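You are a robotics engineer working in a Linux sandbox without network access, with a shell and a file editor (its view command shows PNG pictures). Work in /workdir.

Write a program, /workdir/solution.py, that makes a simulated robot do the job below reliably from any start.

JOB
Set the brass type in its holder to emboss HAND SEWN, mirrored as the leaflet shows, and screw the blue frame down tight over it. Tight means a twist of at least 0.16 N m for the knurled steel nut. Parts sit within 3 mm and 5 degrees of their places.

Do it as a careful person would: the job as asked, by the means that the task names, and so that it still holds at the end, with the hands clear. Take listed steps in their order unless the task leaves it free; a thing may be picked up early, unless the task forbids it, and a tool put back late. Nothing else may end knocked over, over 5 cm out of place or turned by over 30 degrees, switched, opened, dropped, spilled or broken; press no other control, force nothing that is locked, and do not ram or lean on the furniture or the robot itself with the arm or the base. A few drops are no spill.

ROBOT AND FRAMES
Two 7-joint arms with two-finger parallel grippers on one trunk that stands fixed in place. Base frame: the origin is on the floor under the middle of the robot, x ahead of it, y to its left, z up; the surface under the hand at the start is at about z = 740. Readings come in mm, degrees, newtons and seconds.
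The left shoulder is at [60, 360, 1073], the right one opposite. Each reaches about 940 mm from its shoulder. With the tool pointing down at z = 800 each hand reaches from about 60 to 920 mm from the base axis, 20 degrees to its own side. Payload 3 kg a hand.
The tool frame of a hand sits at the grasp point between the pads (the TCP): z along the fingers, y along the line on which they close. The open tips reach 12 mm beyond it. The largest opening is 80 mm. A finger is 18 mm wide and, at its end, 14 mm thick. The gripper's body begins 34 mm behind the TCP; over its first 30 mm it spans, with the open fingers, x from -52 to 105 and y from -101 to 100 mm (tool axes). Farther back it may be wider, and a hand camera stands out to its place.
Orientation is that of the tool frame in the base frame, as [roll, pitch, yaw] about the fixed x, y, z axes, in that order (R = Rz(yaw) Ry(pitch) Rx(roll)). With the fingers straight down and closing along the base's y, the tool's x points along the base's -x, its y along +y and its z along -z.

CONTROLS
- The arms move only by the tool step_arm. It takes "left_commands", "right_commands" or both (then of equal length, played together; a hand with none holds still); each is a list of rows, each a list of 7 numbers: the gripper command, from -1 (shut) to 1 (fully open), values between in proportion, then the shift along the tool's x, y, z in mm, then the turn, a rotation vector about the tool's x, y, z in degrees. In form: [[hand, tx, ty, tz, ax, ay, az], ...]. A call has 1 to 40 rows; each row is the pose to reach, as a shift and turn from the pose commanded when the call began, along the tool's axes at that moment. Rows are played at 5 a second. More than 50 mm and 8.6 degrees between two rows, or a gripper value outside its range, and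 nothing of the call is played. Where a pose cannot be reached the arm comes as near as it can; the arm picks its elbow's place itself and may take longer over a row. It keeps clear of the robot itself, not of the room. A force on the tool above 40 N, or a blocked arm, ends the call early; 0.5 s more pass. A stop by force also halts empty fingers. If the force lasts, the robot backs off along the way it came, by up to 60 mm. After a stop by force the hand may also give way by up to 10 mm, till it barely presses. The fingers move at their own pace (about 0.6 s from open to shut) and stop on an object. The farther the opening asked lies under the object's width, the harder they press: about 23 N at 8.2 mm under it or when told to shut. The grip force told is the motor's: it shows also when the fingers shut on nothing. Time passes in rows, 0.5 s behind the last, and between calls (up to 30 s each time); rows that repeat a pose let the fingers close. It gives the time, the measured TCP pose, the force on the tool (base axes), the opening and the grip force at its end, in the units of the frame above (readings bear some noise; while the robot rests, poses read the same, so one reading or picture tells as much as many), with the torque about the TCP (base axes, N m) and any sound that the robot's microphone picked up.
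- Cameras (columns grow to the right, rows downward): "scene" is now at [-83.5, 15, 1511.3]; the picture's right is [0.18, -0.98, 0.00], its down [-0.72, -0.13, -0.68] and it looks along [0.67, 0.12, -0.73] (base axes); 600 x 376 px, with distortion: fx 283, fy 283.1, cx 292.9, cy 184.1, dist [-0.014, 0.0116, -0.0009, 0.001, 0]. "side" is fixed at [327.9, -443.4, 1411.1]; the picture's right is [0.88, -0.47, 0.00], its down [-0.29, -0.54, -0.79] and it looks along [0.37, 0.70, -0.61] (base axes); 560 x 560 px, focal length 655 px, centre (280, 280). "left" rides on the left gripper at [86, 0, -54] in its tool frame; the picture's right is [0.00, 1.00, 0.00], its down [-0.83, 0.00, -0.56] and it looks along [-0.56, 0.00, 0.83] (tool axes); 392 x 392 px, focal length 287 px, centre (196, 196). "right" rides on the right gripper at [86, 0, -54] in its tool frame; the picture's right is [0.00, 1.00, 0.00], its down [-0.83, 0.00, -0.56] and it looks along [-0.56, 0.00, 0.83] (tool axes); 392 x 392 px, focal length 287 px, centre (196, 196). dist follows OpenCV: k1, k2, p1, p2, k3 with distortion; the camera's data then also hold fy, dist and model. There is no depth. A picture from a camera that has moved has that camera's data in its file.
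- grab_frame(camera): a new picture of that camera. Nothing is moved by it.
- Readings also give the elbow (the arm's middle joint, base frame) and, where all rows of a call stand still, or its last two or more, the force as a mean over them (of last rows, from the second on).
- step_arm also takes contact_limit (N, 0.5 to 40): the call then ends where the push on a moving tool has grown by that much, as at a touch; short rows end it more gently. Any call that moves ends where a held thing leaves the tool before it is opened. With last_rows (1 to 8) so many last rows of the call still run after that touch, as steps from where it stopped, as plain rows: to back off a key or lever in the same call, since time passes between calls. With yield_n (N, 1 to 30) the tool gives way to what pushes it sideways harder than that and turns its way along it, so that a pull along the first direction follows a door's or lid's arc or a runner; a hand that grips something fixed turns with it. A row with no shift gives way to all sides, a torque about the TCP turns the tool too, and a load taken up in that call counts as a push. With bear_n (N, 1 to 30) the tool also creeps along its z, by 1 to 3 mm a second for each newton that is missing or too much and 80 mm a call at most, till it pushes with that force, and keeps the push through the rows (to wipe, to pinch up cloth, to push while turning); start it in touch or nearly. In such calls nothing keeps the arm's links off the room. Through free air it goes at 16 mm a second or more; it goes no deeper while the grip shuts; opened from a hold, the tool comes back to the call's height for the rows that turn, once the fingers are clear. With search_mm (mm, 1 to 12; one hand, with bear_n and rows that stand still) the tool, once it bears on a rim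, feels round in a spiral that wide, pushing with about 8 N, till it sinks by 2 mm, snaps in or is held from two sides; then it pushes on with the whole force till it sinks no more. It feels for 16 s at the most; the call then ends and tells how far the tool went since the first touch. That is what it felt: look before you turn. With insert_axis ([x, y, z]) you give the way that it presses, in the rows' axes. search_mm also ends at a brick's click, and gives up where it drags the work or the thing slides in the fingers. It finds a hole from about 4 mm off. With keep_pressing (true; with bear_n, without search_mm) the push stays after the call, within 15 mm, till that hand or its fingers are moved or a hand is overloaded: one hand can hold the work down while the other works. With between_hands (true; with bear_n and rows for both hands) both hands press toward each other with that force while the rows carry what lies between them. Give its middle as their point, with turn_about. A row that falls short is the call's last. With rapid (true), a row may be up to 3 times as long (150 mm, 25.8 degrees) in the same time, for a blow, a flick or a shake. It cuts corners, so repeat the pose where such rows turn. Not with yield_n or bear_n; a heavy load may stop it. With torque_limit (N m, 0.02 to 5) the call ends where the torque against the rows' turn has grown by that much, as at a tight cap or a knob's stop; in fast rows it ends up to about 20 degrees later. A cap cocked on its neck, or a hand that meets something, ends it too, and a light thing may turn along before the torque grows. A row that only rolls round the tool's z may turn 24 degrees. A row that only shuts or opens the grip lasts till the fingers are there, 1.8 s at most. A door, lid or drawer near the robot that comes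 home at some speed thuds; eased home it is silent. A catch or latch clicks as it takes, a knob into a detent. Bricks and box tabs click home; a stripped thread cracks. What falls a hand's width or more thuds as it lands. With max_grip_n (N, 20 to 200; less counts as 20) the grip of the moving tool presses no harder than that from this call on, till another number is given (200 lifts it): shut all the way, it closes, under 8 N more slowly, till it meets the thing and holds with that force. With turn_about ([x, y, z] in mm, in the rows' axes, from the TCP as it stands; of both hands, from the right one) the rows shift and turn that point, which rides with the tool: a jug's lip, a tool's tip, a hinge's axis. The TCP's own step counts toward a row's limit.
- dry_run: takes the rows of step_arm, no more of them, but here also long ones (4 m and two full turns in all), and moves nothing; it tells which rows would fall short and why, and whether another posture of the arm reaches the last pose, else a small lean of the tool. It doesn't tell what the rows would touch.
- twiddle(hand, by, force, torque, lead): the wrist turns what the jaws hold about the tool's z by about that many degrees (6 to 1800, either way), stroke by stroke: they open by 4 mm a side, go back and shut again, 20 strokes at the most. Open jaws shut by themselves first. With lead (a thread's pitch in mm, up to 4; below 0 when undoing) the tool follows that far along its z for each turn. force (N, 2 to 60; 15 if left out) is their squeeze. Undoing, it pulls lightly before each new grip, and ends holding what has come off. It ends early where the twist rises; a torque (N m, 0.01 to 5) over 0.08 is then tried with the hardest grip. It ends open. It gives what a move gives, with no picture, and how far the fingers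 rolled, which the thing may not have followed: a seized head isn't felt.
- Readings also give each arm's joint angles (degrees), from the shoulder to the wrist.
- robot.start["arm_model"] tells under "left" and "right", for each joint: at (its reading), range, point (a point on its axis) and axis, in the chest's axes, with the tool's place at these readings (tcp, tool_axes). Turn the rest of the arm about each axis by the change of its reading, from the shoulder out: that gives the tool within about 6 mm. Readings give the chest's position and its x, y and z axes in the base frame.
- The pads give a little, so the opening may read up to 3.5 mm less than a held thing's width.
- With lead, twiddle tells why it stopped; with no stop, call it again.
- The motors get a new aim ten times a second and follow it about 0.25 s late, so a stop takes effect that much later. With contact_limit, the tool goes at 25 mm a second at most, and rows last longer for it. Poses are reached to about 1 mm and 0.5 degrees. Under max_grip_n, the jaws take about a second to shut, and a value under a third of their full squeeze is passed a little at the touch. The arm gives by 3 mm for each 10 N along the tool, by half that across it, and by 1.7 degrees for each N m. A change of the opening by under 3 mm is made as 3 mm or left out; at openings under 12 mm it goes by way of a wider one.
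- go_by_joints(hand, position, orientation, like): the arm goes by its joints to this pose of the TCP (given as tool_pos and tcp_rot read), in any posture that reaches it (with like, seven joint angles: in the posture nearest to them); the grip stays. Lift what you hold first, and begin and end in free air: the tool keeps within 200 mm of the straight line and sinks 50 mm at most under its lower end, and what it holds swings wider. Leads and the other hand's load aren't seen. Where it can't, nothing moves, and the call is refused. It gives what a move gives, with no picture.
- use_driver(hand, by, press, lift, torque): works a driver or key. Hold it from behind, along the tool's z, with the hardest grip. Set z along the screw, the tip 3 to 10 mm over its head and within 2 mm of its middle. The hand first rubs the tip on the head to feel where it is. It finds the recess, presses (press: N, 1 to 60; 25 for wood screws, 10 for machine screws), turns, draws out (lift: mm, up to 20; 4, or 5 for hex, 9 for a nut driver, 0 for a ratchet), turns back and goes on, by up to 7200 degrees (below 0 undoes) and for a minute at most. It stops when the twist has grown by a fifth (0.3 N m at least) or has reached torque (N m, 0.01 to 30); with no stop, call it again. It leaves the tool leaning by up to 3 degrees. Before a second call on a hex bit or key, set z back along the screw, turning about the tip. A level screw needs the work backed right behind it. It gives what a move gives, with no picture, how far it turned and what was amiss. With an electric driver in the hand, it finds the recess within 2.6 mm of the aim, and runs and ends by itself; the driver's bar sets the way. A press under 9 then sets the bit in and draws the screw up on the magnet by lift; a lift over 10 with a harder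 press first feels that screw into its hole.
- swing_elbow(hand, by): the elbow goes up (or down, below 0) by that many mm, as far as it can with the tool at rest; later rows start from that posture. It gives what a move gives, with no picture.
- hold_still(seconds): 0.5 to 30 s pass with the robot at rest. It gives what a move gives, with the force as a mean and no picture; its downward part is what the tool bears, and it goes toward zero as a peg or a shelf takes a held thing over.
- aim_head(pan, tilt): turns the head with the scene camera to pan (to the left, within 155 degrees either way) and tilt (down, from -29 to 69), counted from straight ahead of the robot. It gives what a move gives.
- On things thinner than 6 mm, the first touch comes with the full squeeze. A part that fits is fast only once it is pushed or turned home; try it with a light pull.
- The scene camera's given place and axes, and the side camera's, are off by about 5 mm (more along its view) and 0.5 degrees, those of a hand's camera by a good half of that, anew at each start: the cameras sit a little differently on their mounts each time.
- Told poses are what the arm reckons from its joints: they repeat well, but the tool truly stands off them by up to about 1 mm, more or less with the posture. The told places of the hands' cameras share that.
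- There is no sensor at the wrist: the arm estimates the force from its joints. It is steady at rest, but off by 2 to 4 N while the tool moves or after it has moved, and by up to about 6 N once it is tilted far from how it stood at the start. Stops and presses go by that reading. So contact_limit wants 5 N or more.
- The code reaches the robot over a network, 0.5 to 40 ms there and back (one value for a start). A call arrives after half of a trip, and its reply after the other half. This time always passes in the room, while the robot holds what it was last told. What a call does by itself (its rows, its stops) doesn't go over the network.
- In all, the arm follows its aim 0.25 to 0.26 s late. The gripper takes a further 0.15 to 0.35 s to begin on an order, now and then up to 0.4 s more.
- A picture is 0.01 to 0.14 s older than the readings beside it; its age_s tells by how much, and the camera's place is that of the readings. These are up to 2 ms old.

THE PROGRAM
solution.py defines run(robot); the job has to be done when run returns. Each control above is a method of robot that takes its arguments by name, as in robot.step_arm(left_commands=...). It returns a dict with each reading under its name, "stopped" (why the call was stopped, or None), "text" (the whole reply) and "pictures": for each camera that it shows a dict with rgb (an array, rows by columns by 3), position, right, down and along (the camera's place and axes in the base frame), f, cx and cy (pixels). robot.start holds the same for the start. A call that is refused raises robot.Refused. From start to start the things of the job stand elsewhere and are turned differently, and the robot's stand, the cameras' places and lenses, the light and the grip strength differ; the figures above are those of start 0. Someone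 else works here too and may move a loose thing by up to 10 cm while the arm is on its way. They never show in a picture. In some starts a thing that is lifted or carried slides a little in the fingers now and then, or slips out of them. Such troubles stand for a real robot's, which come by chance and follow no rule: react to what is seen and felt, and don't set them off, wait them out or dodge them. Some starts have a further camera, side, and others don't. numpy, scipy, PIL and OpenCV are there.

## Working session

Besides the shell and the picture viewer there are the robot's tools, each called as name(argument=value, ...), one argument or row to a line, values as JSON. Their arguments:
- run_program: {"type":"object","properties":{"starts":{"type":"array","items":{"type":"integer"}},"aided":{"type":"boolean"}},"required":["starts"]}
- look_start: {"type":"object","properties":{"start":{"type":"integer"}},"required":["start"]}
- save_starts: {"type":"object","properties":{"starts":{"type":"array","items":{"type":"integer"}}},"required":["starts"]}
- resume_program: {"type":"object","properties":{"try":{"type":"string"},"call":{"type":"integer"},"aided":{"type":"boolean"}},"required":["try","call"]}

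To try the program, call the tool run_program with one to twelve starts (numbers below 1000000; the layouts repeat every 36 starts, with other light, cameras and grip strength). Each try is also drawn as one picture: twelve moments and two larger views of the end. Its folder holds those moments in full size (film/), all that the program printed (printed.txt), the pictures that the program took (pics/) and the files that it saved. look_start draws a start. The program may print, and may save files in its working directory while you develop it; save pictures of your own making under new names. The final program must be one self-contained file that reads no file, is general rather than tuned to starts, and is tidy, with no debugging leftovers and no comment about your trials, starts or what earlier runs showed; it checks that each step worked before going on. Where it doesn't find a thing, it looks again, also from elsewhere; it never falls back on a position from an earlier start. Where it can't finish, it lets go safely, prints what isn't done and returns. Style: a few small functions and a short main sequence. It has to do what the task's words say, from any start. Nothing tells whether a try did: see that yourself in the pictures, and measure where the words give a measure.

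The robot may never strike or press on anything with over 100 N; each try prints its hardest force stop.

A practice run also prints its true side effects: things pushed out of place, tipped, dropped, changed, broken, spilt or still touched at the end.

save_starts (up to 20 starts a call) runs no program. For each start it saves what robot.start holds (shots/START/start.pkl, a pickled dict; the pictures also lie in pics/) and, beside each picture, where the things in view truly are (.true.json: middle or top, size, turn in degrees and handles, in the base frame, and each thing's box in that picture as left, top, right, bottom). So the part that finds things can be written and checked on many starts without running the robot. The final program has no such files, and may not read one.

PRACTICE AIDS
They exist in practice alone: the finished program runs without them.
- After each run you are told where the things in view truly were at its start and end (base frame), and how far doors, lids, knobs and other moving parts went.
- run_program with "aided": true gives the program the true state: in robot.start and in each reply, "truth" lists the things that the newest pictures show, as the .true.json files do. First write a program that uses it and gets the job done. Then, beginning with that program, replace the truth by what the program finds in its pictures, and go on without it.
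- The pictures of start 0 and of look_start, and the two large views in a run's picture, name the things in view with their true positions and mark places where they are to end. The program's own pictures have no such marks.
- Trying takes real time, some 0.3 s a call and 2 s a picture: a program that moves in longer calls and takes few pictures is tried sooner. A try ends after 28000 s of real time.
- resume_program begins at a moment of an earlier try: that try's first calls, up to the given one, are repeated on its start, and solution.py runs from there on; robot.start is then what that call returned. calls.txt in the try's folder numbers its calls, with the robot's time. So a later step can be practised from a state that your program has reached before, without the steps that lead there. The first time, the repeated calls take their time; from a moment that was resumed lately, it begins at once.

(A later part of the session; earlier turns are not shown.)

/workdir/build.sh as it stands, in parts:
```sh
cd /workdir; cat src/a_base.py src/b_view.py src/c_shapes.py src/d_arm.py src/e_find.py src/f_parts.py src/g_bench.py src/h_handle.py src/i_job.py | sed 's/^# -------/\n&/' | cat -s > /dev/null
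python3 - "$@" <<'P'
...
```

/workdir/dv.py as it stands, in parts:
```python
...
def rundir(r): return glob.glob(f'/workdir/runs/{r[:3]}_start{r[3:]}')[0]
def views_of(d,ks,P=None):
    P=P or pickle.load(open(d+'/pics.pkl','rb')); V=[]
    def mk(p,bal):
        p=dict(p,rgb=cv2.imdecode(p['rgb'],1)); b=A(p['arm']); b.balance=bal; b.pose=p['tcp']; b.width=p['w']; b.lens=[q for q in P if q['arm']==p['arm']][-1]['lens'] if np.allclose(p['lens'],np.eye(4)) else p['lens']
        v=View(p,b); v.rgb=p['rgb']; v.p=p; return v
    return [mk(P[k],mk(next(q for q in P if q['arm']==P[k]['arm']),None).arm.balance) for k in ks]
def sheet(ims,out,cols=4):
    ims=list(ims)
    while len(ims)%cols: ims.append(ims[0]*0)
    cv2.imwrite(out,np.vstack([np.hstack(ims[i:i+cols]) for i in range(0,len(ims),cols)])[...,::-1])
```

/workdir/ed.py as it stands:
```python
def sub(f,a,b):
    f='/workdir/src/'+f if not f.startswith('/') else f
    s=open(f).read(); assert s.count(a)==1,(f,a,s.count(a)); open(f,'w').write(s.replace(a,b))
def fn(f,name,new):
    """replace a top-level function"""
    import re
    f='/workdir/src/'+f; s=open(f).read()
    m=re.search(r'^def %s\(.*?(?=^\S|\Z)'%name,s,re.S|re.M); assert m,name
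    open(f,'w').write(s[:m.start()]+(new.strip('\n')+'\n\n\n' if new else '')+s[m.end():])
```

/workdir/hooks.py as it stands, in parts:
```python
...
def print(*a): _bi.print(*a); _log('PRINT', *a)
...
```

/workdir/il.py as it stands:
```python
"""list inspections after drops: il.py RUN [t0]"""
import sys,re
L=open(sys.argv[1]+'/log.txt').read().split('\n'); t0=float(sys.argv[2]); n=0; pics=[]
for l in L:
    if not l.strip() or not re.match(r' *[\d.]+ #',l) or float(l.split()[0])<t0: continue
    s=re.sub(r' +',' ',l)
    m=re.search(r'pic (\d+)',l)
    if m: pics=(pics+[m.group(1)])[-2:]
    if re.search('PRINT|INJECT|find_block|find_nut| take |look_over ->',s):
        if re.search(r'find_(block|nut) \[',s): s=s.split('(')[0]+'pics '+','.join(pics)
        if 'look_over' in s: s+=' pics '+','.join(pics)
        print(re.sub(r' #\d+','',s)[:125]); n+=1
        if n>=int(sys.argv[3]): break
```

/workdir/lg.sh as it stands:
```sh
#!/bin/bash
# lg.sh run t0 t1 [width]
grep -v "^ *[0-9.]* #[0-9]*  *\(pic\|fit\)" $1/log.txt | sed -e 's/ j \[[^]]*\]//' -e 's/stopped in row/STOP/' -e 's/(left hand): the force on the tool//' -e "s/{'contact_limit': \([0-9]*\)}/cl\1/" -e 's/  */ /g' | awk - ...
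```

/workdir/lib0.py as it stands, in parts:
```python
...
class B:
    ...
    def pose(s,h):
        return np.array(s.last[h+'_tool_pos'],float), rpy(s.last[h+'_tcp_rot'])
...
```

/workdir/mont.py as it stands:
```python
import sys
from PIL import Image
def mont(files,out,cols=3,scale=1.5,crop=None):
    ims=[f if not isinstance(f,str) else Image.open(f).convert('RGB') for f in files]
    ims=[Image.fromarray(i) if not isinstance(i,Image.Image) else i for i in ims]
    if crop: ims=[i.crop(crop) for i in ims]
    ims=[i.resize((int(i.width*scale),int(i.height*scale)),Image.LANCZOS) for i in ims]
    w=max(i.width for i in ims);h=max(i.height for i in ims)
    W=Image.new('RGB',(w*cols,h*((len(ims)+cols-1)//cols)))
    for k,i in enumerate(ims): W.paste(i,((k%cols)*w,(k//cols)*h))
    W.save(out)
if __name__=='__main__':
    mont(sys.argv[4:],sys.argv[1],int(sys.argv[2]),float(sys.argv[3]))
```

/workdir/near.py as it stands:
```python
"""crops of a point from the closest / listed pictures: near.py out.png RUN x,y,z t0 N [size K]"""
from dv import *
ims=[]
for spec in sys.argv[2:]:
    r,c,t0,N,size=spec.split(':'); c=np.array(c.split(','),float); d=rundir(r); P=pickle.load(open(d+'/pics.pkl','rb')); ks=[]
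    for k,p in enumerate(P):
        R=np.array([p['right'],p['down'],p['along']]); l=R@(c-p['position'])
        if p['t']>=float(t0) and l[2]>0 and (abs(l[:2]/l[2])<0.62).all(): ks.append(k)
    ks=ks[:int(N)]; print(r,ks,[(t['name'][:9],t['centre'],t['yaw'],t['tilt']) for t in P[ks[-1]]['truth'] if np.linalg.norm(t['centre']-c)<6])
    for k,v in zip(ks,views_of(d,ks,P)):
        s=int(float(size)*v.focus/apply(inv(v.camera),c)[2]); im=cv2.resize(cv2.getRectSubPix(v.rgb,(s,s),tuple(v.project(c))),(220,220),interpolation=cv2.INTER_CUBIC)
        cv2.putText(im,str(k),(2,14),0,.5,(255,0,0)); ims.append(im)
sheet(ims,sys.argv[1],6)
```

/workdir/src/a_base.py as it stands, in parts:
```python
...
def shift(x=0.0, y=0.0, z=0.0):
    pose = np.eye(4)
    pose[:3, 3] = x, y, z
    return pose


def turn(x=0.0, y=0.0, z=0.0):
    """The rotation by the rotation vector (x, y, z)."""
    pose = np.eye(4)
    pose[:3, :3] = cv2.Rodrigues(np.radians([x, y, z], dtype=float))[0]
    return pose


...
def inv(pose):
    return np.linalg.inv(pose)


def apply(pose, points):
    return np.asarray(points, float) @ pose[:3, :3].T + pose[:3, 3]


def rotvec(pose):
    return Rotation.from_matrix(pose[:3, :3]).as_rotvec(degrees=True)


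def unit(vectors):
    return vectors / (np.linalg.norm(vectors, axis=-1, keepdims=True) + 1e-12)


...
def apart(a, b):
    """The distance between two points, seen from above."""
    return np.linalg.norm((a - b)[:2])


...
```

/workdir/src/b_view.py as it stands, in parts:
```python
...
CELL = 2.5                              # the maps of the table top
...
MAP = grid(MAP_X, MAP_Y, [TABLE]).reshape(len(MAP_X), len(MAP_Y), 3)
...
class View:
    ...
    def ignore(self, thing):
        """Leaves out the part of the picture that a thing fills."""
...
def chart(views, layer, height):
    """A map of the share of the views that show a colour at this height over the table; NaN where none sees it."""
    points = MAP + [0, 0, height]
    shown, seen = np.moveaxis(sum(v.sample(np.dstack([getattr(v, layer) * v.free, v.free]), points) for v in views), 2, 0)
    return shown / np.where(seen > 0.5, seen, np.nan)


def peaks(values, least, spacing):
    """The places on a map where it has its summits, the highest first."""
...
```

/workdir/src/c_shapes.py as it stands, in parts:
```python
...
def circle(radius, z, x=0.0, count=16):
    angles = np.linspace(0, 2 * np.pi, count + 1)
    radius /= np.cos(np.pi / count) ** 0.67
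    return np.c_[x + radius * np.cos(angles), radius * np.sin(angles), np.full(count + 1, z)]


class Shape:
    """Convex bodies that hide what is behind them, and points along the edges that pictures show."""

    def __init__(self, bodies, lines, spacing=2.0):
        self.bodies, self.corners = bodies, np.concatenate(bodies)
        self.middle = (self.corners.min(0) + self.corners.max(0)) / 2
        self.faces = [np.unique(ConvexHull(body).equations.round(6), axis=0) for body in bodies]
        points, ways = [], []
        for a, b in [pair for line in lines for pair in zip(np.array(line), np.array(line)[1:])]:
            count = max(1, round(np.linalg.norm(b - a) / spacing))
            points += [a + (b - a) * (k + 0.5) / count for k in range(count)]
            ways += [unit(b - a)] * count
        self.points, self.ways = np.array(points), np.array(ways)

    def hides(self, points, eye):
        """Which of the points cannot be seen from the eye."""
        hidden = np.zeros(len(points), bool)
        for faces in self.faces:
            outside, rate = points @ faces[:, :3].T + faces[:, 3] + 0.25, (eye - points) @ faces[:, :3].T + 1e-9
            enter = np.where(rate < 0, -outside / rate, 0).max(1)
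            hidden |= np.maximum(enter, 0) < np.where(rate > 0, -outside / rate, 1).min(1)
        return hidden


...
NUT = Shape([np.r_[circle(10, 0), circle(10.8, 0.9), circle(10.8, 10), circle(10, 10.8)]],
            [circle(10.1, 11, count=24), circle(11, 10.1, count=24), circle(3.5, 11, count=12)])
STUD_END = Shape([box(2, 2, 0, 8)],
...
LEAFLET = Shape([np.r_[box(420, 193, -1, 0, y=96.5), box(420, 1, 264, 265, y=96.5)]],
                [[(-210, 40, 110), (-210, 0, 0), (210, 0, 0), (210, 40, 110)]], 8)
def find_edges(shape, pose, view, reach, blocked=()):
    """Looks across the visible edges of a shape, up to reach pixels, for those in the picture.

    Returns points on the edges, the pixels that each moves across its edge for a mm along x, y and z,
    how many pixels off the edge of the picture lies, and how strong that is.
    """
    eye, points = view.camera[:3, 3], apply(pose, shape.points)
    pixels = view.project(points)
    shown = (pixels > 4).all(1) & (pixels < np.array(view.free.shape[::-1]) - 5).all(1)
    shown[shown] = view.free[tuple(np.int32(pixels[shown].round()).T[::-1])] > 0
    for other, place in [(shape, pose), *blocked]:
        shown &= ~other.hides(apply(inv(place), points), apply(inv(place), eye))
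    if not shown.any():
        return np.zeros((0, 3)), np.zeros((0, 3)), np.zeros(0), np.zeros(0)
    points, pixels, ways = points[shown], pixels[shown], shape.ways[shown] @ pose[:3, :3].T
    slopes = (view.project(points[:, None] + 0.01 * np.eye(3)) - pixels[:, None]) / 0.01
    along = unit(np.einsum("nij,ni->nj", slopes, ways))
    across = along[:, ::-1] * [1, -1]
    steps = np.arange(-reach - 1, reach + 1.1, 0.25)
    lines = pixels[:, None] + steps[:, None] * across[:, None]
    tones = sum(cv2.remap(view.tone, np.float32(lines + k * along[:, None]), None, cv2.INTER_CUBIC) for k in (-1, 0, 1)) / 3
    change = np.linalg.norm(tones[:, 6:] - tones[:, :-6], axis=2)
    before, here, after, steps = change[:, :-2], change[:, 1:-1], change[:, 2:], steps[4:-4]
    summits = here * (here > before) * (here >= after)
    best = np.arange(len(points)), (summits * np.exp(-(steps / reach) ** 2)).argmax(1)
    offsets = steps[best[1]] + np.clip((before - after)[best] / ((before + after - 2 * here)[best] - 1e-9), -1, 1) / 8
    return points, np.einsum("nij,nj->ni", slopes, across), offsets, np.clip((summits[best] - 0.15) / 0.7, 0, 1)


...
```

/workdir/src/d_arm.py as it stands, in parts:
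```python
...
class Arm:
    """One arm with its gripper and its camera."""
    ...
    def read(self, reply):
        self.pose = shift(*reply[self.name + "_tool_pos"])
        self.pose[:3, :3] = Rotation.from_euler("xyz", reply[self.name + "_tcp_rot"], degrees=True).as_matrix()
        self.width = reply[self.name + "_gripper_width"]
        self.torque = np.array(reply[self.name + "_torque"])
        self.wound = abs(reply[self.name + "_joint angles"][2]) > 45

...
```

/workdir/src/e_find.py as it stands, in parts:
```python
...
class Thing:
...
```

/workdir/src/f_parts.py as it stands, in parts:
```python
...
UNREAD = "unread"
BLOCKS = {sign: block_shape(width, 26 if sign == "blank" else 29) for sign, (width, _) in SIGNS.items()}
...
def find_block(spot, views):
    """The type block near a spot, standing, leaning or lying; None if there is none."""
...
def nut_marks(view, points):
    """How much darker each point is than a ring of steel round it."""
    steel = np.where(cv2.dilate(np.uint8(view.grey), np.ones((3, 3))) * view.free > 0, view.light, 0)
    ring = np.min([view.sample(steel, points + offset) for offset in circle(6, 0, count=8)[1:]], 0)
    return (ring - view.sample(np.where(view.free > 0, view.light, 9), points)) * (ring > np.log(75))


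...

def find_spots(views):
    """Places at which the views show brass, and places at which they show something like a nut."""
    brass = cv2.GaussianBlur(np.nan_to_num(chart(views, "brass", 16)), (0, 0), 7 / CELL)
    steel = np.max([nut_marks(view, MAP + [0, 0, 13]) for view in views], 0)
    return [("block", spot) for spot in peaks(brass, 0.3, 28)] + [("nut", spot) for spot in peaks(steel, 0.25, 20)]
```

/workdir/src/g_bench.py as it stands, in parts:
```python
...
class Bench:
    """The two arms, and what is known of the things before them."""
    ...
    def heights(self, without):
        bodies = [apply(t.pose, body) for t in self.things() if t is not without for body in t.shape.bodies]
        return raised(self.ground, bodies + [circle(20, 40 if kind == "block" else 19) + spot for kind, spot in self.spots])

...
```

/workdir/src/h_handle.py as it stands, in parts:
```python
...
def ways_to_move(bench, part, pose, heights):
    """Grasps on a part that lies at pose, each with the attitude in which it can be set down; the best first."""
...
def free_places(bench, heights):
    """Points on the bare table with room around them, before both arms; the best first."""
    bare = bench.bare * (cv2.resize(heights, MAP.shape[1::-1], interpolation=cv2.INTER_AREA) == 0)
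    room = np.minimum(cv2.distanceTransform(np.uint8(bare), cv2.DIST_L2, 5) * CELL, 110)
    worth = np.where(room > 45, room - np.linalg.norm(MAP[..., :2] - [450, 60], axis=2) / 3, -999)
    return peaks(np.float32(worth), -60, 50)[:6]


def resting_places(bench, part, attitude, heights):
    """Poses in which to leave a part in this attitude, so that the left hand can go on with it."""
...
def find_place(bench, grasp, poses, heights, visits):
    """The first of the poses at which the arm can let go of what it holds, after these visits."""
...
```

View /workdir/v31.png

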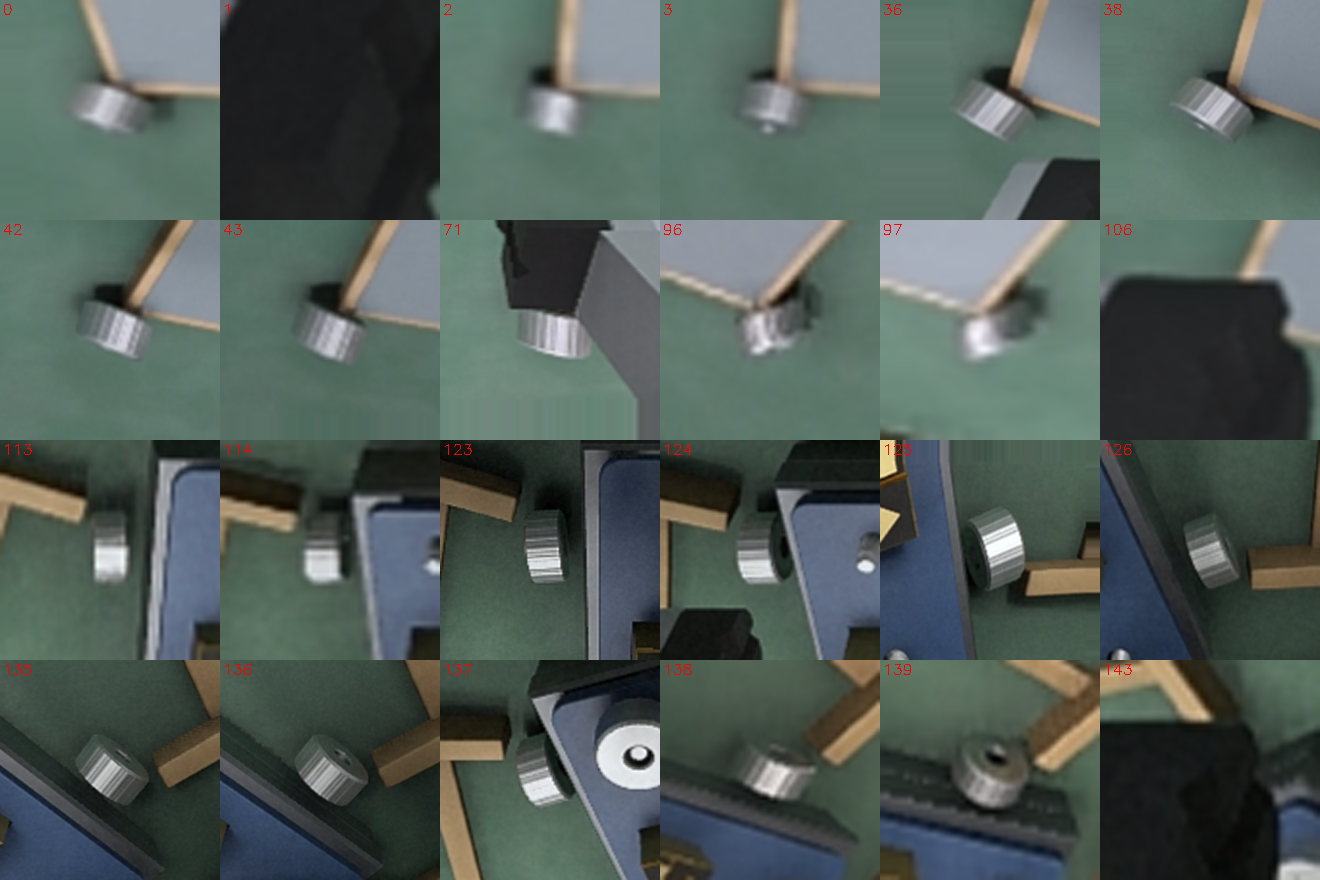

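```bash
cd /workdir && export OMP_NUM_THREADS=1 OPENBLAS_NUM_THREADS=1 && python3 near.py v32.png 025236:615,268,746:560:6:130 025241:637,258,745:800:6:130 025243:497,274,762:480:6:130; for r in 236 241 243; do python3 il.py runs/025_start$r 0 999 | grep -B3 -A5 -m1 "cannot be"; done; ls runs/025_start243/state*| head -30 | tr '\n' ' '; grep "dry:" runs/025_start243/log.txt | sed 's/.*dry://' | cut -c1-60 | sed 's/[0-9]\+/N/g' | sort | uniq -c | sort -rn | head -5
```

```text
025236 [90, 91, 92, 93, 95, 96] [('blank spa', [615.0, 268.0, 746.0], -36.0, 90)]
025241 [103, 104, 105, 106, 107, 108] []
025243 [69, 70, 71, 72, 73, 74] [('letter s ', [497.0, 274.0, 762.0], -179.0, 96)]
 475.1 look_over -> ( ) pics 75,76
 480.2 find_block [607.5 265. 740. ] pics 77,78
 480.2 find_block -> unread<[624.4 259.3 6.1] y152.7 t90.0>
 492.9 PRINT Setting right: the unread cannot be grasped where it seems to lie
 504.0 look_over -> ( ) pics 80,81
 508.9 find_block [615. 272.5 740. ] pics 82,83
 508.9 find_block -> unread<[625.1 260.3 6.1] y69.3 t90.0>
 521.8 PRINT Setting right: the unread cannot be grasped where it seems to lie
 534.0 look_over -> ( ) pics 85,86
 850.2 look_over -> ( ) pics 103,104
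 855.6 find_nut [640. 255. 740.] pics 105,106
 855.6 find_nut -> nut<[640.7 256.5 0.3] y-0.1 t0.0>
 855.6 PRINT Setting right: the nut cannot be grasped where it seems to lie
 867.3 look_over -> ( ) pics 107,108
 872.7 find_nut [640. 257.5 740. ] pics 109,110
 872.7 find_nut -> nut<[641. 257.2 0.3] y65.4 t0.0>
 872.7 PRINT Setting right: the nut cannot be grasped where it seems to lie
 886.0 look_over -> ( ) pics 111,112
 401.0 find_block [500. 272.5 740. ] pics 65,66
 419.8 find_block [500. 272.5 740. ] pics 67,68
 419.8 find_block -> unread<[494.7 288.1 22.8] y1.0 t96.3>
 434.1 PRINT Setting right: the unread cannot be grasped where it seems to lie
 574.8 look_over -> ( ) pics 70,71
 580.2 find_block [497.5 277.5 740. ] pics 72,73
 580.2 find_block -> unread<[493.6 288.5 23.2] y-2.6 t99.8>
 595.8 PRINT Setting right: the unread cannot be grasped where it seems to lie
 731.5 look_over -> ( ) pics 75,76
runs/025_start243/state0.z runs/025_start243/state1.z runs/025_start243/state2.z runs/025_start243/state3.z runs/025_start243/state4.z runs/025_start243/state5.z runs/025_start243/staten10942.z runs/025_start243/staten13641.z runs/025_start243/staten16366.z runs/025_start243/staten18672.z runs/025_start243/staten21381.z runs/025_start243/staten220.z runs/025_start243/staten24036.z runs/025_start243/staten26727.z runs/025_start243/staten2913.z runs/025_start243/staten29427.z runs/025_start243/staten31953.z runs/025_start243/staten34653.z runs/025_start243/staten37315.z runs/025_start243/staten40014.z runs/025_start243/staten42722.z runs/025_start243/staten45360.z runs/025_start243/staten48073.z runs/025_start243/staten50715.z runs/025_start243/staten53430.z runs/025_start243/staten5577.z runs/025_start243/staten56147.z runs/025_start243/staten58860.z runs/025_start243/staten61565.z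 runs/025_start243/staten64221.z     528  (row N: joint N at its end (N is at the shoulder); short b
     46  (row N: joint N, N at its end (N is at the shoulder); shorException ignored on flushing sys.stdout:
BrokenPipeError: [Errno 32] Broken pipe
Exception ignored on flushing sys.stdout:
BrokenPipeError: [Errno 32] Broken pipe
```

View /workdir/v32.png

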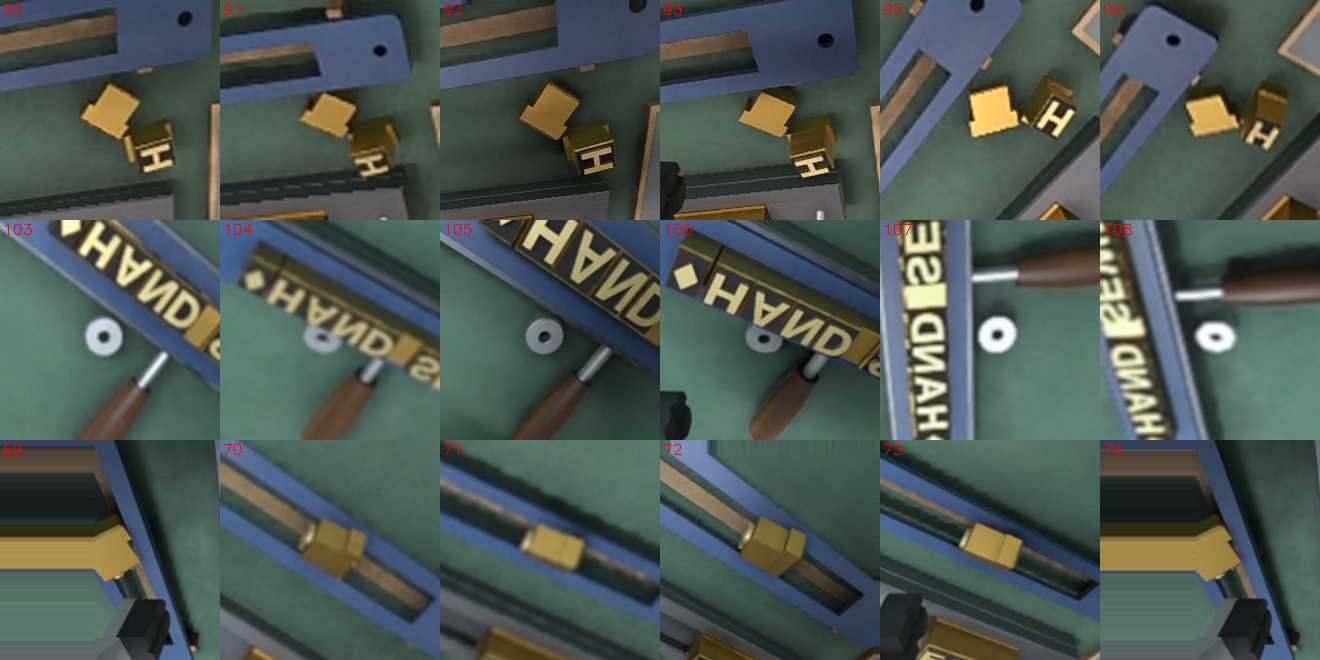

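```bash
cd /workdir && export OMP_NUM_THREADS=1 OPENBLAS_NUM_THREADS=1 && cat > ob.py <<'P'
"""offline bench from a state file"""
import pickle,zlib,glob,sys,time,os
from types import SimpleNamespace as NS
for f in sorted(glob.glob('/workdir/src/*.py')): exec(compile(open(f).read(),f,'exec'))
np.set_printoptions(precision=1,suppress=True,linewidth=170)
def _unpack(x):
    if isinstance(x, dict): n, s, p = x['_thing']; return Thing(n, BLOCKS.get(s) or globals()[s], p)
    if isinstance(x, (list, tuple)): return type(x)(_unpack(y) for y in x)
    return x
def bench_of(f):
    st=pickle.loads(zlib.decompress(open(f,'rb').read())); b=Bench.__new__(Bench)
    vars(b).update({a:_unpack(v) for a,v in st['bench'].items() if a!='needed'}); b.arms=[]
    for d in st['arms']:
        a=Arm.__new__(Arm); vars(a).update(d); a.load=None; b.arms.append(a)
    b.left,b.right=b.arms; b.can_visit=lambda arm,goals: all(map(arm.reaches,goals))
    return b
def mk(name,p,yaw,R=None):
    return Thing(name,BLOCKS.get(name,NUT),shift(*p)@turn(z=yaw)@(np.eye(4) if R is None else R))
P
cat > t29.py <<'P'
from ob import *
b=bench_of('runs/025_start243/staten2913.z')
part=Thing(UNREAD,BLOCKS['S'],shift(494.7,288.1,762.8)@turn(z=1)@turn(x=96.3))
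b.loose.append(part); H=b.heights(part)
print(free_places(b,H))
W=list(ways_to_move(b,part,part.pose,H)); print(len(W))
seen={}
for g,a in W:
    if id(a) not in seen:
        t=time.time(); seen[id(a)]=list(islice(resting_places(b,part,a,H),8)); print(g.arm.name,g.tool[:3,3],rotvec(a),len(seen[id(a)]),time.time()-t)
print(Counter((id(a),find_place(b,g,seen[id(a)],H,[]) is not None) for g,a in W[:400]))
P
python3 t29.py
```

```text
[array([407.5,  52.5, 740. ]), array([395., 265., 740.]), array([ 417.5, -240. ,  740. ]), array([ 395., -195.,  740.]), array([705. , 157.5, 740. ]), array([ 817.5, -155. ,  740. ])]
18
left [485.  265.2 771. ] [96.3  0.8  0.8] 8 1.0607988834381104
Counter({(140219422790960, True): 18})
```

```bash
cd /workdir && ./lg.sh runs/025_start243 419 436 200 | head -14; grep -c REFUSED runs/025_start243/log.txt; grep -c REFUSED runs/025_start2*/log.txt | tr '\n' ' '
```

```text
 419.8 #232 . r 6 [461.8 290.8 835.6] F [ 0.2 0. -0.7] Tz -0.2 w 79.9 0.1 
 419.8 #233 find_block [500. 272.5 740. ] ( )
 419.8 #233 find_block -> unread<[494.7 288.1 22.8] y1.0 t96.3>
 419.8 #233 restage unread<[494.7 288.1 22.8] y1.0 t96.3>
 431.4 #234 . r 21 [ 606.5 -496. 1078.7] F [ 0.5 -0.1 -0.7] Tz -0.04 w 79.9 0.1 
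 432.5 #235 . r 3 [ 622.1 -579.6 1079.2] F [ 2. -0.2 -0.6] Tz -0.03 w 79.9 0.1 
 434.1 #236 UNWIND right [ 619.8 -580.2 1079.6] [-18. 9. -4. 106. 1. 65. -22.] None
 434.1 #507 dry: (row 16: joint 5 at its end (1 is at the shoulder); short by 6.0 mm and 1.0 degrees; no clear posture reaches the last pose from h
 434.1 #563 dry: (row 16: joint 5 at its end (1 is at the shoulder); short by 16.0 mm and 5.0 degrees; no clear posture reaches the last pose from 
 434.1 #706 dry: (row 16: joint 5 at its end (1 is at the shoulder); short by 6.0 mm and 1.0 degrees; no clear posture reaches the last pose from h
 434.1 #768 dry: (row 16: joint 5 at its end (1 is at the shoulder); short by 16.0 mm and 5.0 degrees; no clear posture reaches the last pose from 
 434.1 #897 dry: (row 16: joint 5 at its end (1 is at the shoulder); short by 24.0 mm and 10.0 degrees; another posture of the arm reaches the last
 434.1 #1069 dry: (row 16: joint 5 at its end (1 is at the shoulder); short by 6.0 mm and 1.0 degrees; no clear posture reaches the last pose from h
 434.1 #1155 dry: (row 16: joint 5 at its end (1 is at the shoulder); short by 16.0 mm and 5.0 degrees; no clear posture reaches the last pose from 
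0
runs/025_start232/log.txt:0 runs/025_start233/log.txt:0 runs/025_start234/log.txt:0 runs/025_start235/log.txt:0 runs/025_start236/log.txt:0 runs/025_start237/log.txt:0 runs/025_start238/log.txt:0 runs/025_start239/log.txt:0 runs/025_start240/log.txt:0 runs/025_start241/log.txt:0 runs/025_start242/log.txt:0 runs/025_start243/log.txt:0 
```

```bash
cd /workdir && export OMP_NUM_THREADS=1 OPENBLAS_NUM_THREADS=1 && cat > t29.py <<'P'
from ob import *
import dv
b=bench_of('runs/025_start243/staten2913.z')
p=dv.find_block(np.array([500,272.5,740]),dv.views_of(dv.rundir('025243'),[67,68]))
part=Thing(UNREAD,BLOCKS[next(k for k,v in dv.BLOCKS.items() if v is p.shape)],p.pose); print(part.middle,np.ptp(part.shape.corners,axis=0)); print(np.round(part.pose*100))
b.loose.append(part); H=b.heights(part)
W=list(ways_to_move(b,part,part.pose,H)); print(len(W))
seen={}
for g,a in W:
    if id(a) not in seen:
        t=time.time(); seen[id(a)]=list(islice(resting_places(b,part,a,H),8)); print(g.arm.name,g.tool[:3,3],rotvec(a),len(seen[id(a)]),time.time()-t)
print(Counter((id(a),find_place(b,g,seen[id(a)],H,[]) is not None) for g,a in W[:400]))
P
python3 t29.py
```

```text
[497.08 273.8  761.23] [15.6 26.6 28.2]
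[[   60.   -78.    16. 49473.]
 [    1.   -19.   -98. 28812.]
 [   80.    59.   -11. 76282.]
 [    0.     0.     0.   100.]]
960
left [497.08 273.8  771.89] [ 92.85 -37.51  46.62] 0 3.506680965423584
Counter({(139697360667248, False): 400})
```

```bash
cd /workdir && export OMP_NUM_THREADS=1 OPENBLAS_NUM_THREADS=1 && python3 - <<'P'
from ed import *
# shapes with contours
sub('c_shapes.py','''    """Convex bodies that hide what is behind them, and points along the edges that pictures show."""

    def __init__(self, bodies, lines, spacing=2.0):''','''    """Convex bodies that hide what is behind them, and points along the edges that pictures show.

    A round shape also has flanks: upright lines that show only where they form its outline.
    """

    def __init__(self, bodies, lines, spacing=2.0, flanks=()):''')
sub('c_shapes.py','''        points, ways = [], []
        for a, b in [pair for line in lines for pair in zip(np.array(line), np.array(line)[1:])]:
            count = max(1, round(np.linalg.norm(b - a) / spacing))
            points += [a + (b - a) * (k + 0.5) / count for k in range(count)]
            ways += [unit(b - a)] * count
        self.points, self.ways = np.array(points), np.array(ways)
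''','''        edges = [(a, b, np.zeros(3)) for line in map(np.array, lines) for a, b in zip(line, line[1:])]
        marks = []
        for a, b, normal in edges + [(a, b, unit(a * [1, 1, 0])) for a, b in flanks]:
            count = max(1, round(np.linalg.norm(b - a) / spacing))
            marks += [(a + (b - a) * (k + 0.5) / count, unit(b - a), normal) for k in range(count)]
        self.points, self.ways, self.normals = np.moveaxis(marks, 1, 0)
''')
sub('c_shapes.py','''            [circle(10.1, 11, count=24), circle(11, 10.1, count=24), circle(3.5, 11, count=12)])''',
'''            [circle(10.1, 11, count=24), circle(11, 10.1, count=24), circle(3.5, 11, count=12), circle(11, 0.9, count=24)],
            1.9, zip(circle(11, 1, count=48)[1:], circle(11, 10, count=48)[1:]))''')
sub('c_shapes.py','''    for other, place in [(shape, pose), *blocked]:''','''    shown &= abs(np.sum(shape.normals @ pose[:3, :3].T * unit(points - eye), 1)) < 0.13
    for other, place in [(shape, pose), *blocked]:''')
fn('f_parts.py','find_spots','''
def small_patches(shown, cell):
    """How well each place on a map lies in a patch of the size of a nut that stands by itself."""
    shown, size = np.float32(np.nan_to_num(shown)), int(30 / cell) | 1
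    large = cv2.dilate(cv2.morphologyEx(shown, cv2.MORPH_OPEN, np.ones((size, size))), np.ones((3, 3)))
    return cv2.GaussianBlur(np.maximum(shown - large, 0), (0, 0), 6 / cell)


def nut_spots(views):
    """Places at which the views show something like the hole of a nut, or a small patch of steel."""
    holes = np.max([nut_marks(view, MAP + [0, 0, 13]) for view in views], 0)
    return peaks(holes, 0.25, 20) + peaks(small_patches(chart(views, "grey", 12), CELL), 0.3, 20)


def block_spots(views):
    """Places at which the views show brass."""
    return peaks(cv2.GaussianBlur(np.nan_to_num(chart(views, "brass", 16)), (0, 0), 7 / CELL), 0.3, 28)
''')
P
cat > t30.py <<'P'
from dv import *
ims=[]
for spec in sys.argv[1:]:
    r,ks=spec.split(':'); ks=eval('list(range(%s))'%ks); d=rundir(r); V=views_of(d,ks); T={}
    for v in V: T.update({tuple(t['centre']):t for t in v.p['truth'] if 'nut' in t['name']})
    import zlib; st=pickle.loads(zlib.decompress(open(d+'/state1.z','rb').read()))['bench']; H=st['holder']['_thing'][2]
    for v in V: v.ignore(Thing('l',LEAFLET,st['leaflet']['_thing'][2]))
    S=small_patches(chart(V,'grey',12),CELL); val=lambda p:S[int((p[0]-150)/CELL),int((p[1]+600)/CELL)]
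    pk=[p for p in peaks(S,0.2,20) if abs(p[1]-H[1,3])<485]
    print(r,'true',[(c,t['tilt'],max([round(float(val(p)),2) for p in pk if apart(p,np.array(c))<12],default=0)) for c,t in T.items()],'false',[(*np.int32(apply(inv(H),p)[:2]).tolist(),round(float(val(p)),2)) for p in pk if all(apart(p,np.array(c))>12 for c in T)])
    ims.append(np.uint8(np.dstack([np.nan_to_num(chart(V,'grey',12))*120+0*S,np.clip(S*500,0,255),np.nan_to_num(chart(V,'grey',12))*120]))[20:330])
sheet(ims[:6],'v33.png',3)
P
python3 t30.py 025233:0,8 025237:113,115 025237:138,146 025232:0,8 025238:0,8 020108:0,8 025239:0,8 025240:0,8 025241:0,8
```

```text
025233 true [((508.0, 220.0, 745.0), 0, 0.85), ((770.0, -182.0, 750.0), 36, 0.81)] false [(-207, 414, 0.94), (-195, 456, 0.88), (-475, 465, 0.87), (-468, 433, 0.86), (-437, 405, 0.84), (448, -3, 0.81), (-168, 481, 0.81), (-367, 403, 0.77), (-225, 484, 0.73), (249, -126, 0.67), (-190, 521, 0.64), (-253, -103, 0.64), (-440, 498, 0.64), (-485, 415, 0.61), (-430, 520, 0.54), (-423, 438, 0.54), (-300, 406, 0.51), (-318, 466, 0.49), (-343, 463, 0.49), (-300, 448, 0.48), (-150, 521, 0.47), (-325, 428, 0.47), (-333, 498, 0.45), (-403, 478, 0.44), (-338, 518, 0.43), (0, 49, 0.42), (248, -71, 0.42), (-455, 520, 0.42), (25, -410, 0.41), (-250, 521, 0.39), (317, -411, 0.39), (-270, 493, 0.39), (285, -411, 0.39), (-267, -411, 0.38), (52, -409, 0.36), (-403, 520, 0.35), (357, -411, 0.33), (-329, -411, 0.31), (140, -409, 0.3), (-119, -410, 0.29), (255, -411, 0.27), (117, -412, 0.27), (220, -409, 0.25), (195, -409, 0.25)]
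025237 true [((770.0, -134.0, 745.0), 0, 0.87), ((578.0, 308.0, 750.0), 90, 0.76)] false [(433, -133, 0.95), (439, -60, 0.72), (2, 40, 0.62), (250, -173, 0.59), (225, -170, 0.58), (277, -178, 0.52), (-129, -22, 0.47), (-263, -72, 0.41), (246, -122, 0.39), (299, -95, 0.37), (-26, -21, 0.35), (-51, -21, 0.35), (3, -22, 0.32), (-66, 25, 0.31), (164, 0, 0.31), (96, -20, 0.3), (71, -22, 0.3), (46, -22, 0.3), (56, 22, 0.27), (-41, 22, 0.27), (-134, 23, 0.27), (28, 25, 0.27), (91, 23, 0.26), (-99, 24, 0.24), (114, 25, 0.24), (129, -21, 0.22), (154, -24, 0.2)]
025237 true [((611.0, 330.0, 773.0), 0, 0), ((578.0, 308.0, 750.0), 90, 0.82)] false [(444, -59, 0.76), (-207, 544, 0.74), (-177, 606, 0.7), (-121, 638, 0.69), (-147, 588, 0.69), (-261, -75, 0.66), (-160, 629, 0.65), (227, -173, 0.64), (-214, 484, 0.62), (-222, 586, 0.61), (-180, 627, 0.58), (-198, 513, 0.58), (-243, 470, 0.58), (-225, 516, 0.55), (236, -118, 0.54), (-230, 496, 0.53), (-224, 637, 0.52), (-265, 500, 0.5), (-277, 567, 0.5), (-200, 609, 0.47), (-240, 545, 0.46), (-250, 521, 0.44), (-203, 576, 0.42), (-174, 545, 0.42), (-254, 439, 0.39), (0, 45, 0.38), (-335, 571, 0.37), (-273, 448, 0.37), (-79, -18, 0.36), (-356, 604, 0.35), (-54, -18, 0.34), (-298, 544, 0.33), (-16, -17, 0.33), (21, -16, 0.33), (61, -16, 0.3), (-113, 10, 0.3), (129, -16, 0.29), (89, -16, 0.29), (-297, 436, 0.29), (-259, 620, 0.28), (-140, 16, 0.27), (301, -75, 0.27), (-331, 450, 0.25), (-276, 532, 0.23), (-354, 538, 0.22), (-322, 615, 0.21)]
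025232 true [((493.0, 0.0, 745.0), 0, 0.83), ((505.0, 295.0, 745.0), 0, 0.85)] false [(-510, 543, 0.9), (-314, -23, 0.83), (450, 6, 0.79), (-274, 426, 0.68), (-504, 408, 0.66), (293, -126, 0.65), (351, 24, 0.64), (130, 477, 0.63), (-247, -120, 0.62), (-495, 386, 0.54), (290, -68, 0.52), (157, 553, 0.52), (-259, 529, 0.52), (-360, 384, 0.51), (-282, 485, 0.49), (118, 521, 0.49), (164, 408, 0.48), (82, 545, 0.47), (139, 445, 0.46), (-322, 481, 0.42), (0, 48, 0.42), (165, 438, 0.42), (424, 415, 0.41), (461, -68, 0.41), (-260, 494, 0.4), (142, 500, 0.4), (-322, 436, 0.38), (-474, 419, 0.36), (289, 411, 0.36), (-487, 544, 0.35), (129, 559, 0.34), (-308, 389, 0.33), (-445, 380, 0.33), (-306, 21, 0.33), (221, 411, 0.33), (-285, 385, 0.32), (398, 416, 0.31), (-305, 552, 0.28), (-400, 377, 0.28), (-408, 460, 0.27), (162, 496, 0.27), (364, 415, 0.26), (174, 574, 0.25), (-267, 554, 0.25), (331, 416, 0.24), (-465, 490, 0.23), (-437, 546, 0.23), (254, 410, 0.23), (-389, 480, 0.23), (121, -81, 0.2)]
025238 true [((759.0, -165.0, 745.0), 0, 0.68), ((649.0, -228.0, 753.0), 0, 0)] false [(-135, 476, 0.93), (-280, -68, 0.87), (-151, 523, 0.84), (449, 19, 0.8), (279, -66, 0.64), (-328, -67, 0.59), (-142, 586, 0.51), (0, 45, 0.5), (-468, 668, 0.46), (-239, 488, 0.43), (-452, 591, 0.4), (-245, 468, 0.38), (-187, 497, 0.38), (280, -6, 0.38), (-437, 615, 0.37), (-198, 460, 0.36), (-168, 569, 0.34), (-132, 613, 0.33), (-214, 492, 0.32), (-456, 626, 0.31), (-143, 648, 0.31), (-188, 572, 0.31), (-146, 628, 0.29), (-259, 518, 0.28), (-291, 617, 0.28), (-171, 546, 0.27), (-228, 643, 0.23)]
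020108 true [((785.0, -80.0, 751.0), 45, 0.56), ((486.0, 171.0, 745.0), 0, 0.86)] false [(443, 16, 0.76), (244, -17, 0.66), (-254, -102, 0.63), (-189, 34, 0.62), (148, -401, 0.59), (183, -400, 0.59), (88, -403, 0.58), (247, 189, 0.56), (400, -390, 0.55), (285, -396, 0.52), (195, 187, 0.47), (215, -396, 0.46), (-431, -416, 0.45), (-272, 409, 0.44), (115, 187, 0.44), (440, -388, 0.44), (0, 51, 0.43), (274, 420, 0.42), (243, -395, 0.41), (-261, -410, 0.39), (155, 186, 0.37), (-94, -405, 0.37), (291, 436, 0.35), (242, 41, 0.34), (354, 423, 0.34), (-189, -408, 0.34), (-170, 407, 0.32), (-356, -414, 0.32), (-134, 186, 0.29), (256, 445, 0.29), (-107, 187, 0.29), (253, 537, 0.28), (270, 478, 0.26), (-325, 47, 0.25), (309, 422, 0.24), (15, 186, 0.23), (-294, 400, 0.22)]
025239 true [((447.0, -127.0, 745.0), 0, 0.85), ((799.0, -171.0, 745.0), 0, 0.84)] false [(-504, 546, 0.91), (-255, -98, 0.89), (458, 32, 0.8), (-283, 488, 0.79), (-302, -100, 0.75), (-270, 441, 0.7), (-271, 421, 0.66), (273, -98, 0.63), (-290, 403, 0.56), (267, -41, 0.53), (-473, 402, 0.52), (0, 48, 0.49), (-489, 421, 0.48), (205, -102, 0.44), (470, -37, 0.41), (-328, 398, 0.4), (133, 514, 0.38), (-373, 398, 0.37), (107, 538, 0.36), (-275, 571, 0.33), (113, 508, 0.33), (-280, 523, 0.32), (171, 424, 0.3), (-299, 555, 0.28), (-413, 398, 0.28), (61, 590, 0.27), (-443, 404, 0.25), (-247, 530, 0.25), (142, 440, 0.25), (172, 494, 0.24), (-343, 442, 0.24), (130, 567, 0.23), (150, 480, 0.21)]
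025240 true [((722.0, -201.0, 745.0), 0, 0.84), ((529.0, -37.0, 753.0), 0, 0)] false [(-11, 654, 0.91), (1, 638, 0.91), (20, 651, 0.87), (-70, 535, 0.83), (-53, 573, 0.8), (-418, 574, 0.79), (-47, 470, 0.79), (313, 12, 0.78), (445, -27, 0.77), (313, 34, 0.77), (-422, 537, 0.76), (-64, 451, 0.71), (229, -109, 0.69), (-105, 511, 0.69), (-82, 557, 0.67), (-368, 569, 0.67), (-260, -44, 0.64), (-83, 662, 0.63), (-422, 489, 0.62), (-76, 616, 0.62), (-394, 584, 0.62), (-356, 633, 0.62), (-160, 518, 0.6), (-373, 479, 0.59), (-155, 670, 0.57), (-117, 535, 0.53), (-4, 601, 0.53), (-371, 652, 0.51), (0, 47, 0.51), (-97, 473, 0.51), (-155, 449, 0.51), (-107, 451, 0.51), (-206, 467, 0.5), (-257, 481, 0.48), (238, -52, 0.47), (-321, 468, 0.47), (-171, 619, 0.44), (-234, 546, 0.44), (-206, 510, 0.44), (-197, 675, 0.43), (-381, 696, 0.43), (-324, 669, 0.43), (-340, 482, 0.42), (-154, 474, 0.42), (-387, 666, 0.42), (-288, 497, 0.41), (-110, 650, 0.41), (-252, 520, 0.39), (-110, 628, 0.39), (-287, 685, 0.39), (-191, 556, 0.38), (-276, 536, 0.37), (-268, 655, 0.36), (-346, 692, 0.35), (-194, 640, 0.34), (-337, 532, 0.33), (-185, 515, 0.33), (-329, 577, 0.33), (-213, 652, 0.33), (-308, 652, 0.32), (-147, 634, 0.32), (-308, 539, 0.32), (-113, 600, 0.31), (446, -103, 0.31), (-162, 543, 0.31), (-242, 680, 0.3), (-244, 638, 0.29), (-282, 572, 0.29), (-138, 576, 0.27), (-61, 660, 0.25), (-221, 623, 0.25), (-219, 572, 0.25), (-174, 590, 0.22), (30, -94, 0.21), (-243, 582, 0.2), (-4, -90, 0.2)]
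025241 true [((363.0, 299.0, 745.0), 0, 0.82), ((456.0, 67.0, 745.0), 0, 0.86)] false [(-208, 32, 0.74), (432, -13, 0.74), (236, -93, 0.64), (-280, -22, 0.63), (240, -36, 0.56), (0, 46, 0.5), (203, 610, 0.37), (230, 596, 0.35), (178, 637, 0.31), (-330, 141, 0.31), (185, 599, 0.31), (-256, 23, 0.27), (431, -93, 0.24), (245, 464, 0.21)]
```

View /workdir/v33.png

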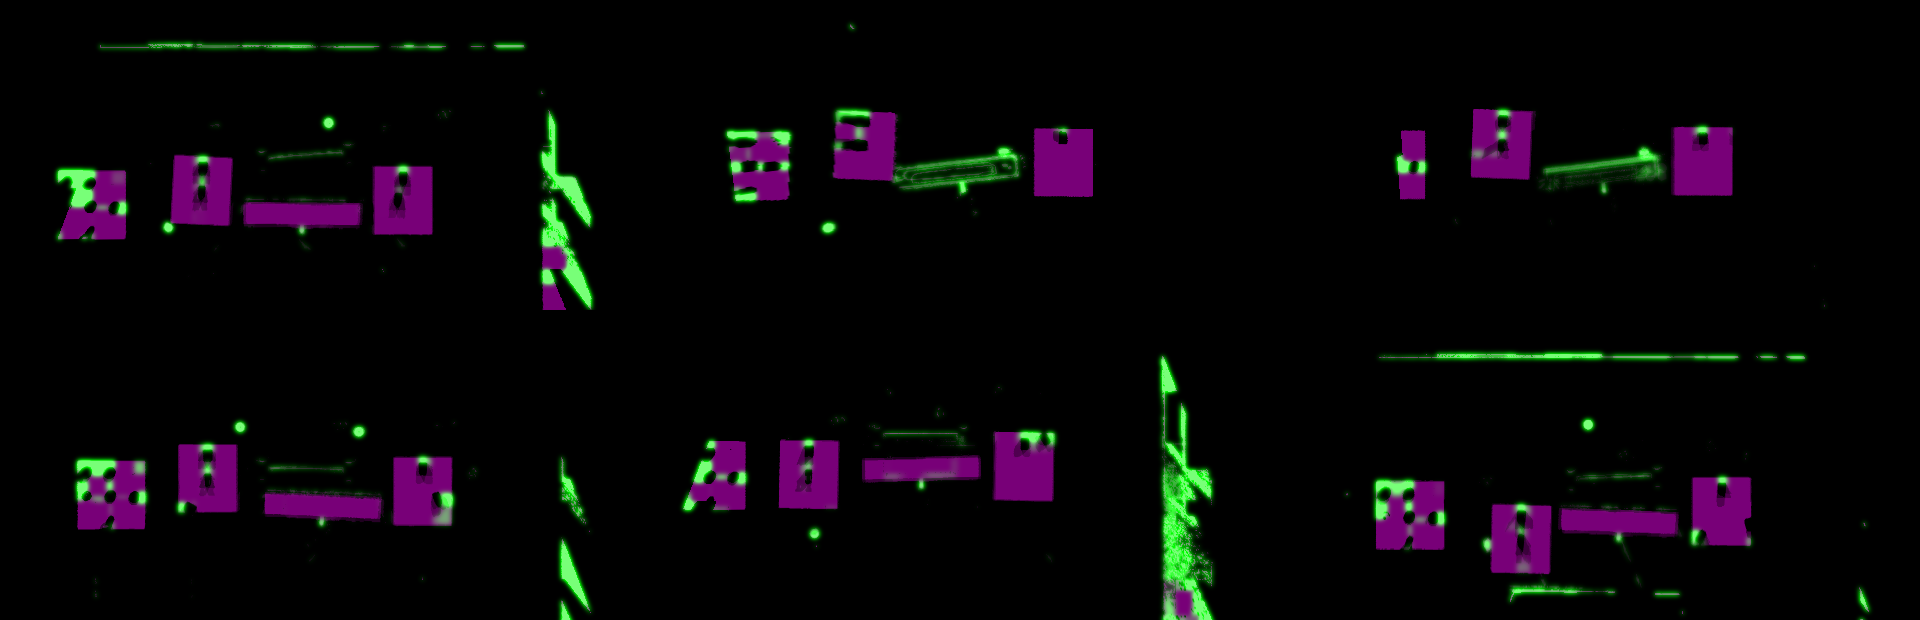

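```bash
cd /workdir && export OMP_NUM_THREADS=1 OPENBLAS_NUM_THREADS=1 && python3 - <<'P'
from ed import *
fn('f_parts.py','small_patches','''
def small_patches(shown, cell):
    """How well each place on a map lies in a patch of the size of a nut that stands by itself."""
    steps = np.arange(-int(24 / cell), int(24 / cell) + 1) * cell
    radius = np.hypot(*np.meshgrid(steps, steps))
    inner, outer = radius < 8, (radius > 16) & (radius < 24)
    return cv2.filter2D(np.float32(np.nan_to_num(shown, nan=0.5)), -1, inner / inner.sum() - 1.5 * outer / outer.sum())
''')
s=open('t30.py').read()
s=s.replace("for p in pk if all(apart(p,np.array(c))>12 for c in T)])","for p in pk if all(apart(p,np.array(c))>12 for c in T) and p[0]<1000][:5])")
open('t30.py','w').write(s)
P
python3 t30.py 025233:0,8 025237:113,115 025237:138,146 025232:0,8 025238:0,8 020108:0,8 025239:0,8 025240:0,8 025241:0,8 | sed 's/\.0//g'
```

```text
025233 true [((508, 220, 745), 0, 0.99), ((770, -182, 750), 36, 0.83)] false [(448, 1, 0.43), (449, -88, 0.4), (448, 64, 0.38), (-315, -101, 0.37), (184, -121, 0.37)]
025237 true [((770, -134, 745), 0, 0.98), ((578, 308, 750), 90, 0.65)] false [(3, 43, 0.6), (250, -173, 0.52), (428, -137, 0.48), (-327, -60, 0.41), (282, -176, 0.41)]
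025237 true [((611, 330, 773), 0, 0), ((578, 308, 750), 90, 0.64)] false [(-1, 46, 0.44), (295, -180, 0.42), (437, -141, 0.4), (454, 10, 0.39), (-328, -65, 0.39)]
025232 true [((493, 0, 745), 0, 0.99), ((505, 295, 745), 0, 0.98)] false [(354, 26, 0.48), (449, 11, 0.4), (449, 76, 0.4), (456, -76, 0.39), (358, -123, 0.38)]
025238 true [((759, -165, 745), 0, 0.83), ((649, -228, 753), 0, 0)] false [(-328, -69, 0.63), (-283, -68, 0.47), (342, -65, 0.41), (348, 87, 0.4), (-195, -72, 0.4)]
020108 true [((785, -80, 751), 45, 0.43), ((486, 171, 745), 0, 1)] false [(-322, 49, 0.47), (443, 21, 0.42), (-189, 31, 0.4), (177, 137, 0.39), (449, -68, 0.38)]
025239 true [((447, -127, 745), 0, 1), ((799, -171, 745), 0, 0.99)] false [(-302, -100, 0.69), (-257, -100, 0.6), (210, -102, 0.48), (458, 37, 0.39), (136, 23, 0.38)]
025240 true [((722, -201, 745), 0, 0.99), ((529, -37, 753), 0, 0)] false [(314, 37, 0.49), (445, -25, 0.39), (242, -110, 0.39), (438, -110, 0.38), (453, 41, 0.38)]
025241 true [((363, 299, 745), 0, 0.97), ((456, 67, 745), 0, 0.99)] false [(-330, 134, 0.47), (-208, 34, 0.45), (-342, -15, 0.39), (429, -95, 0.39), (-215, -27, 0.37)]
```

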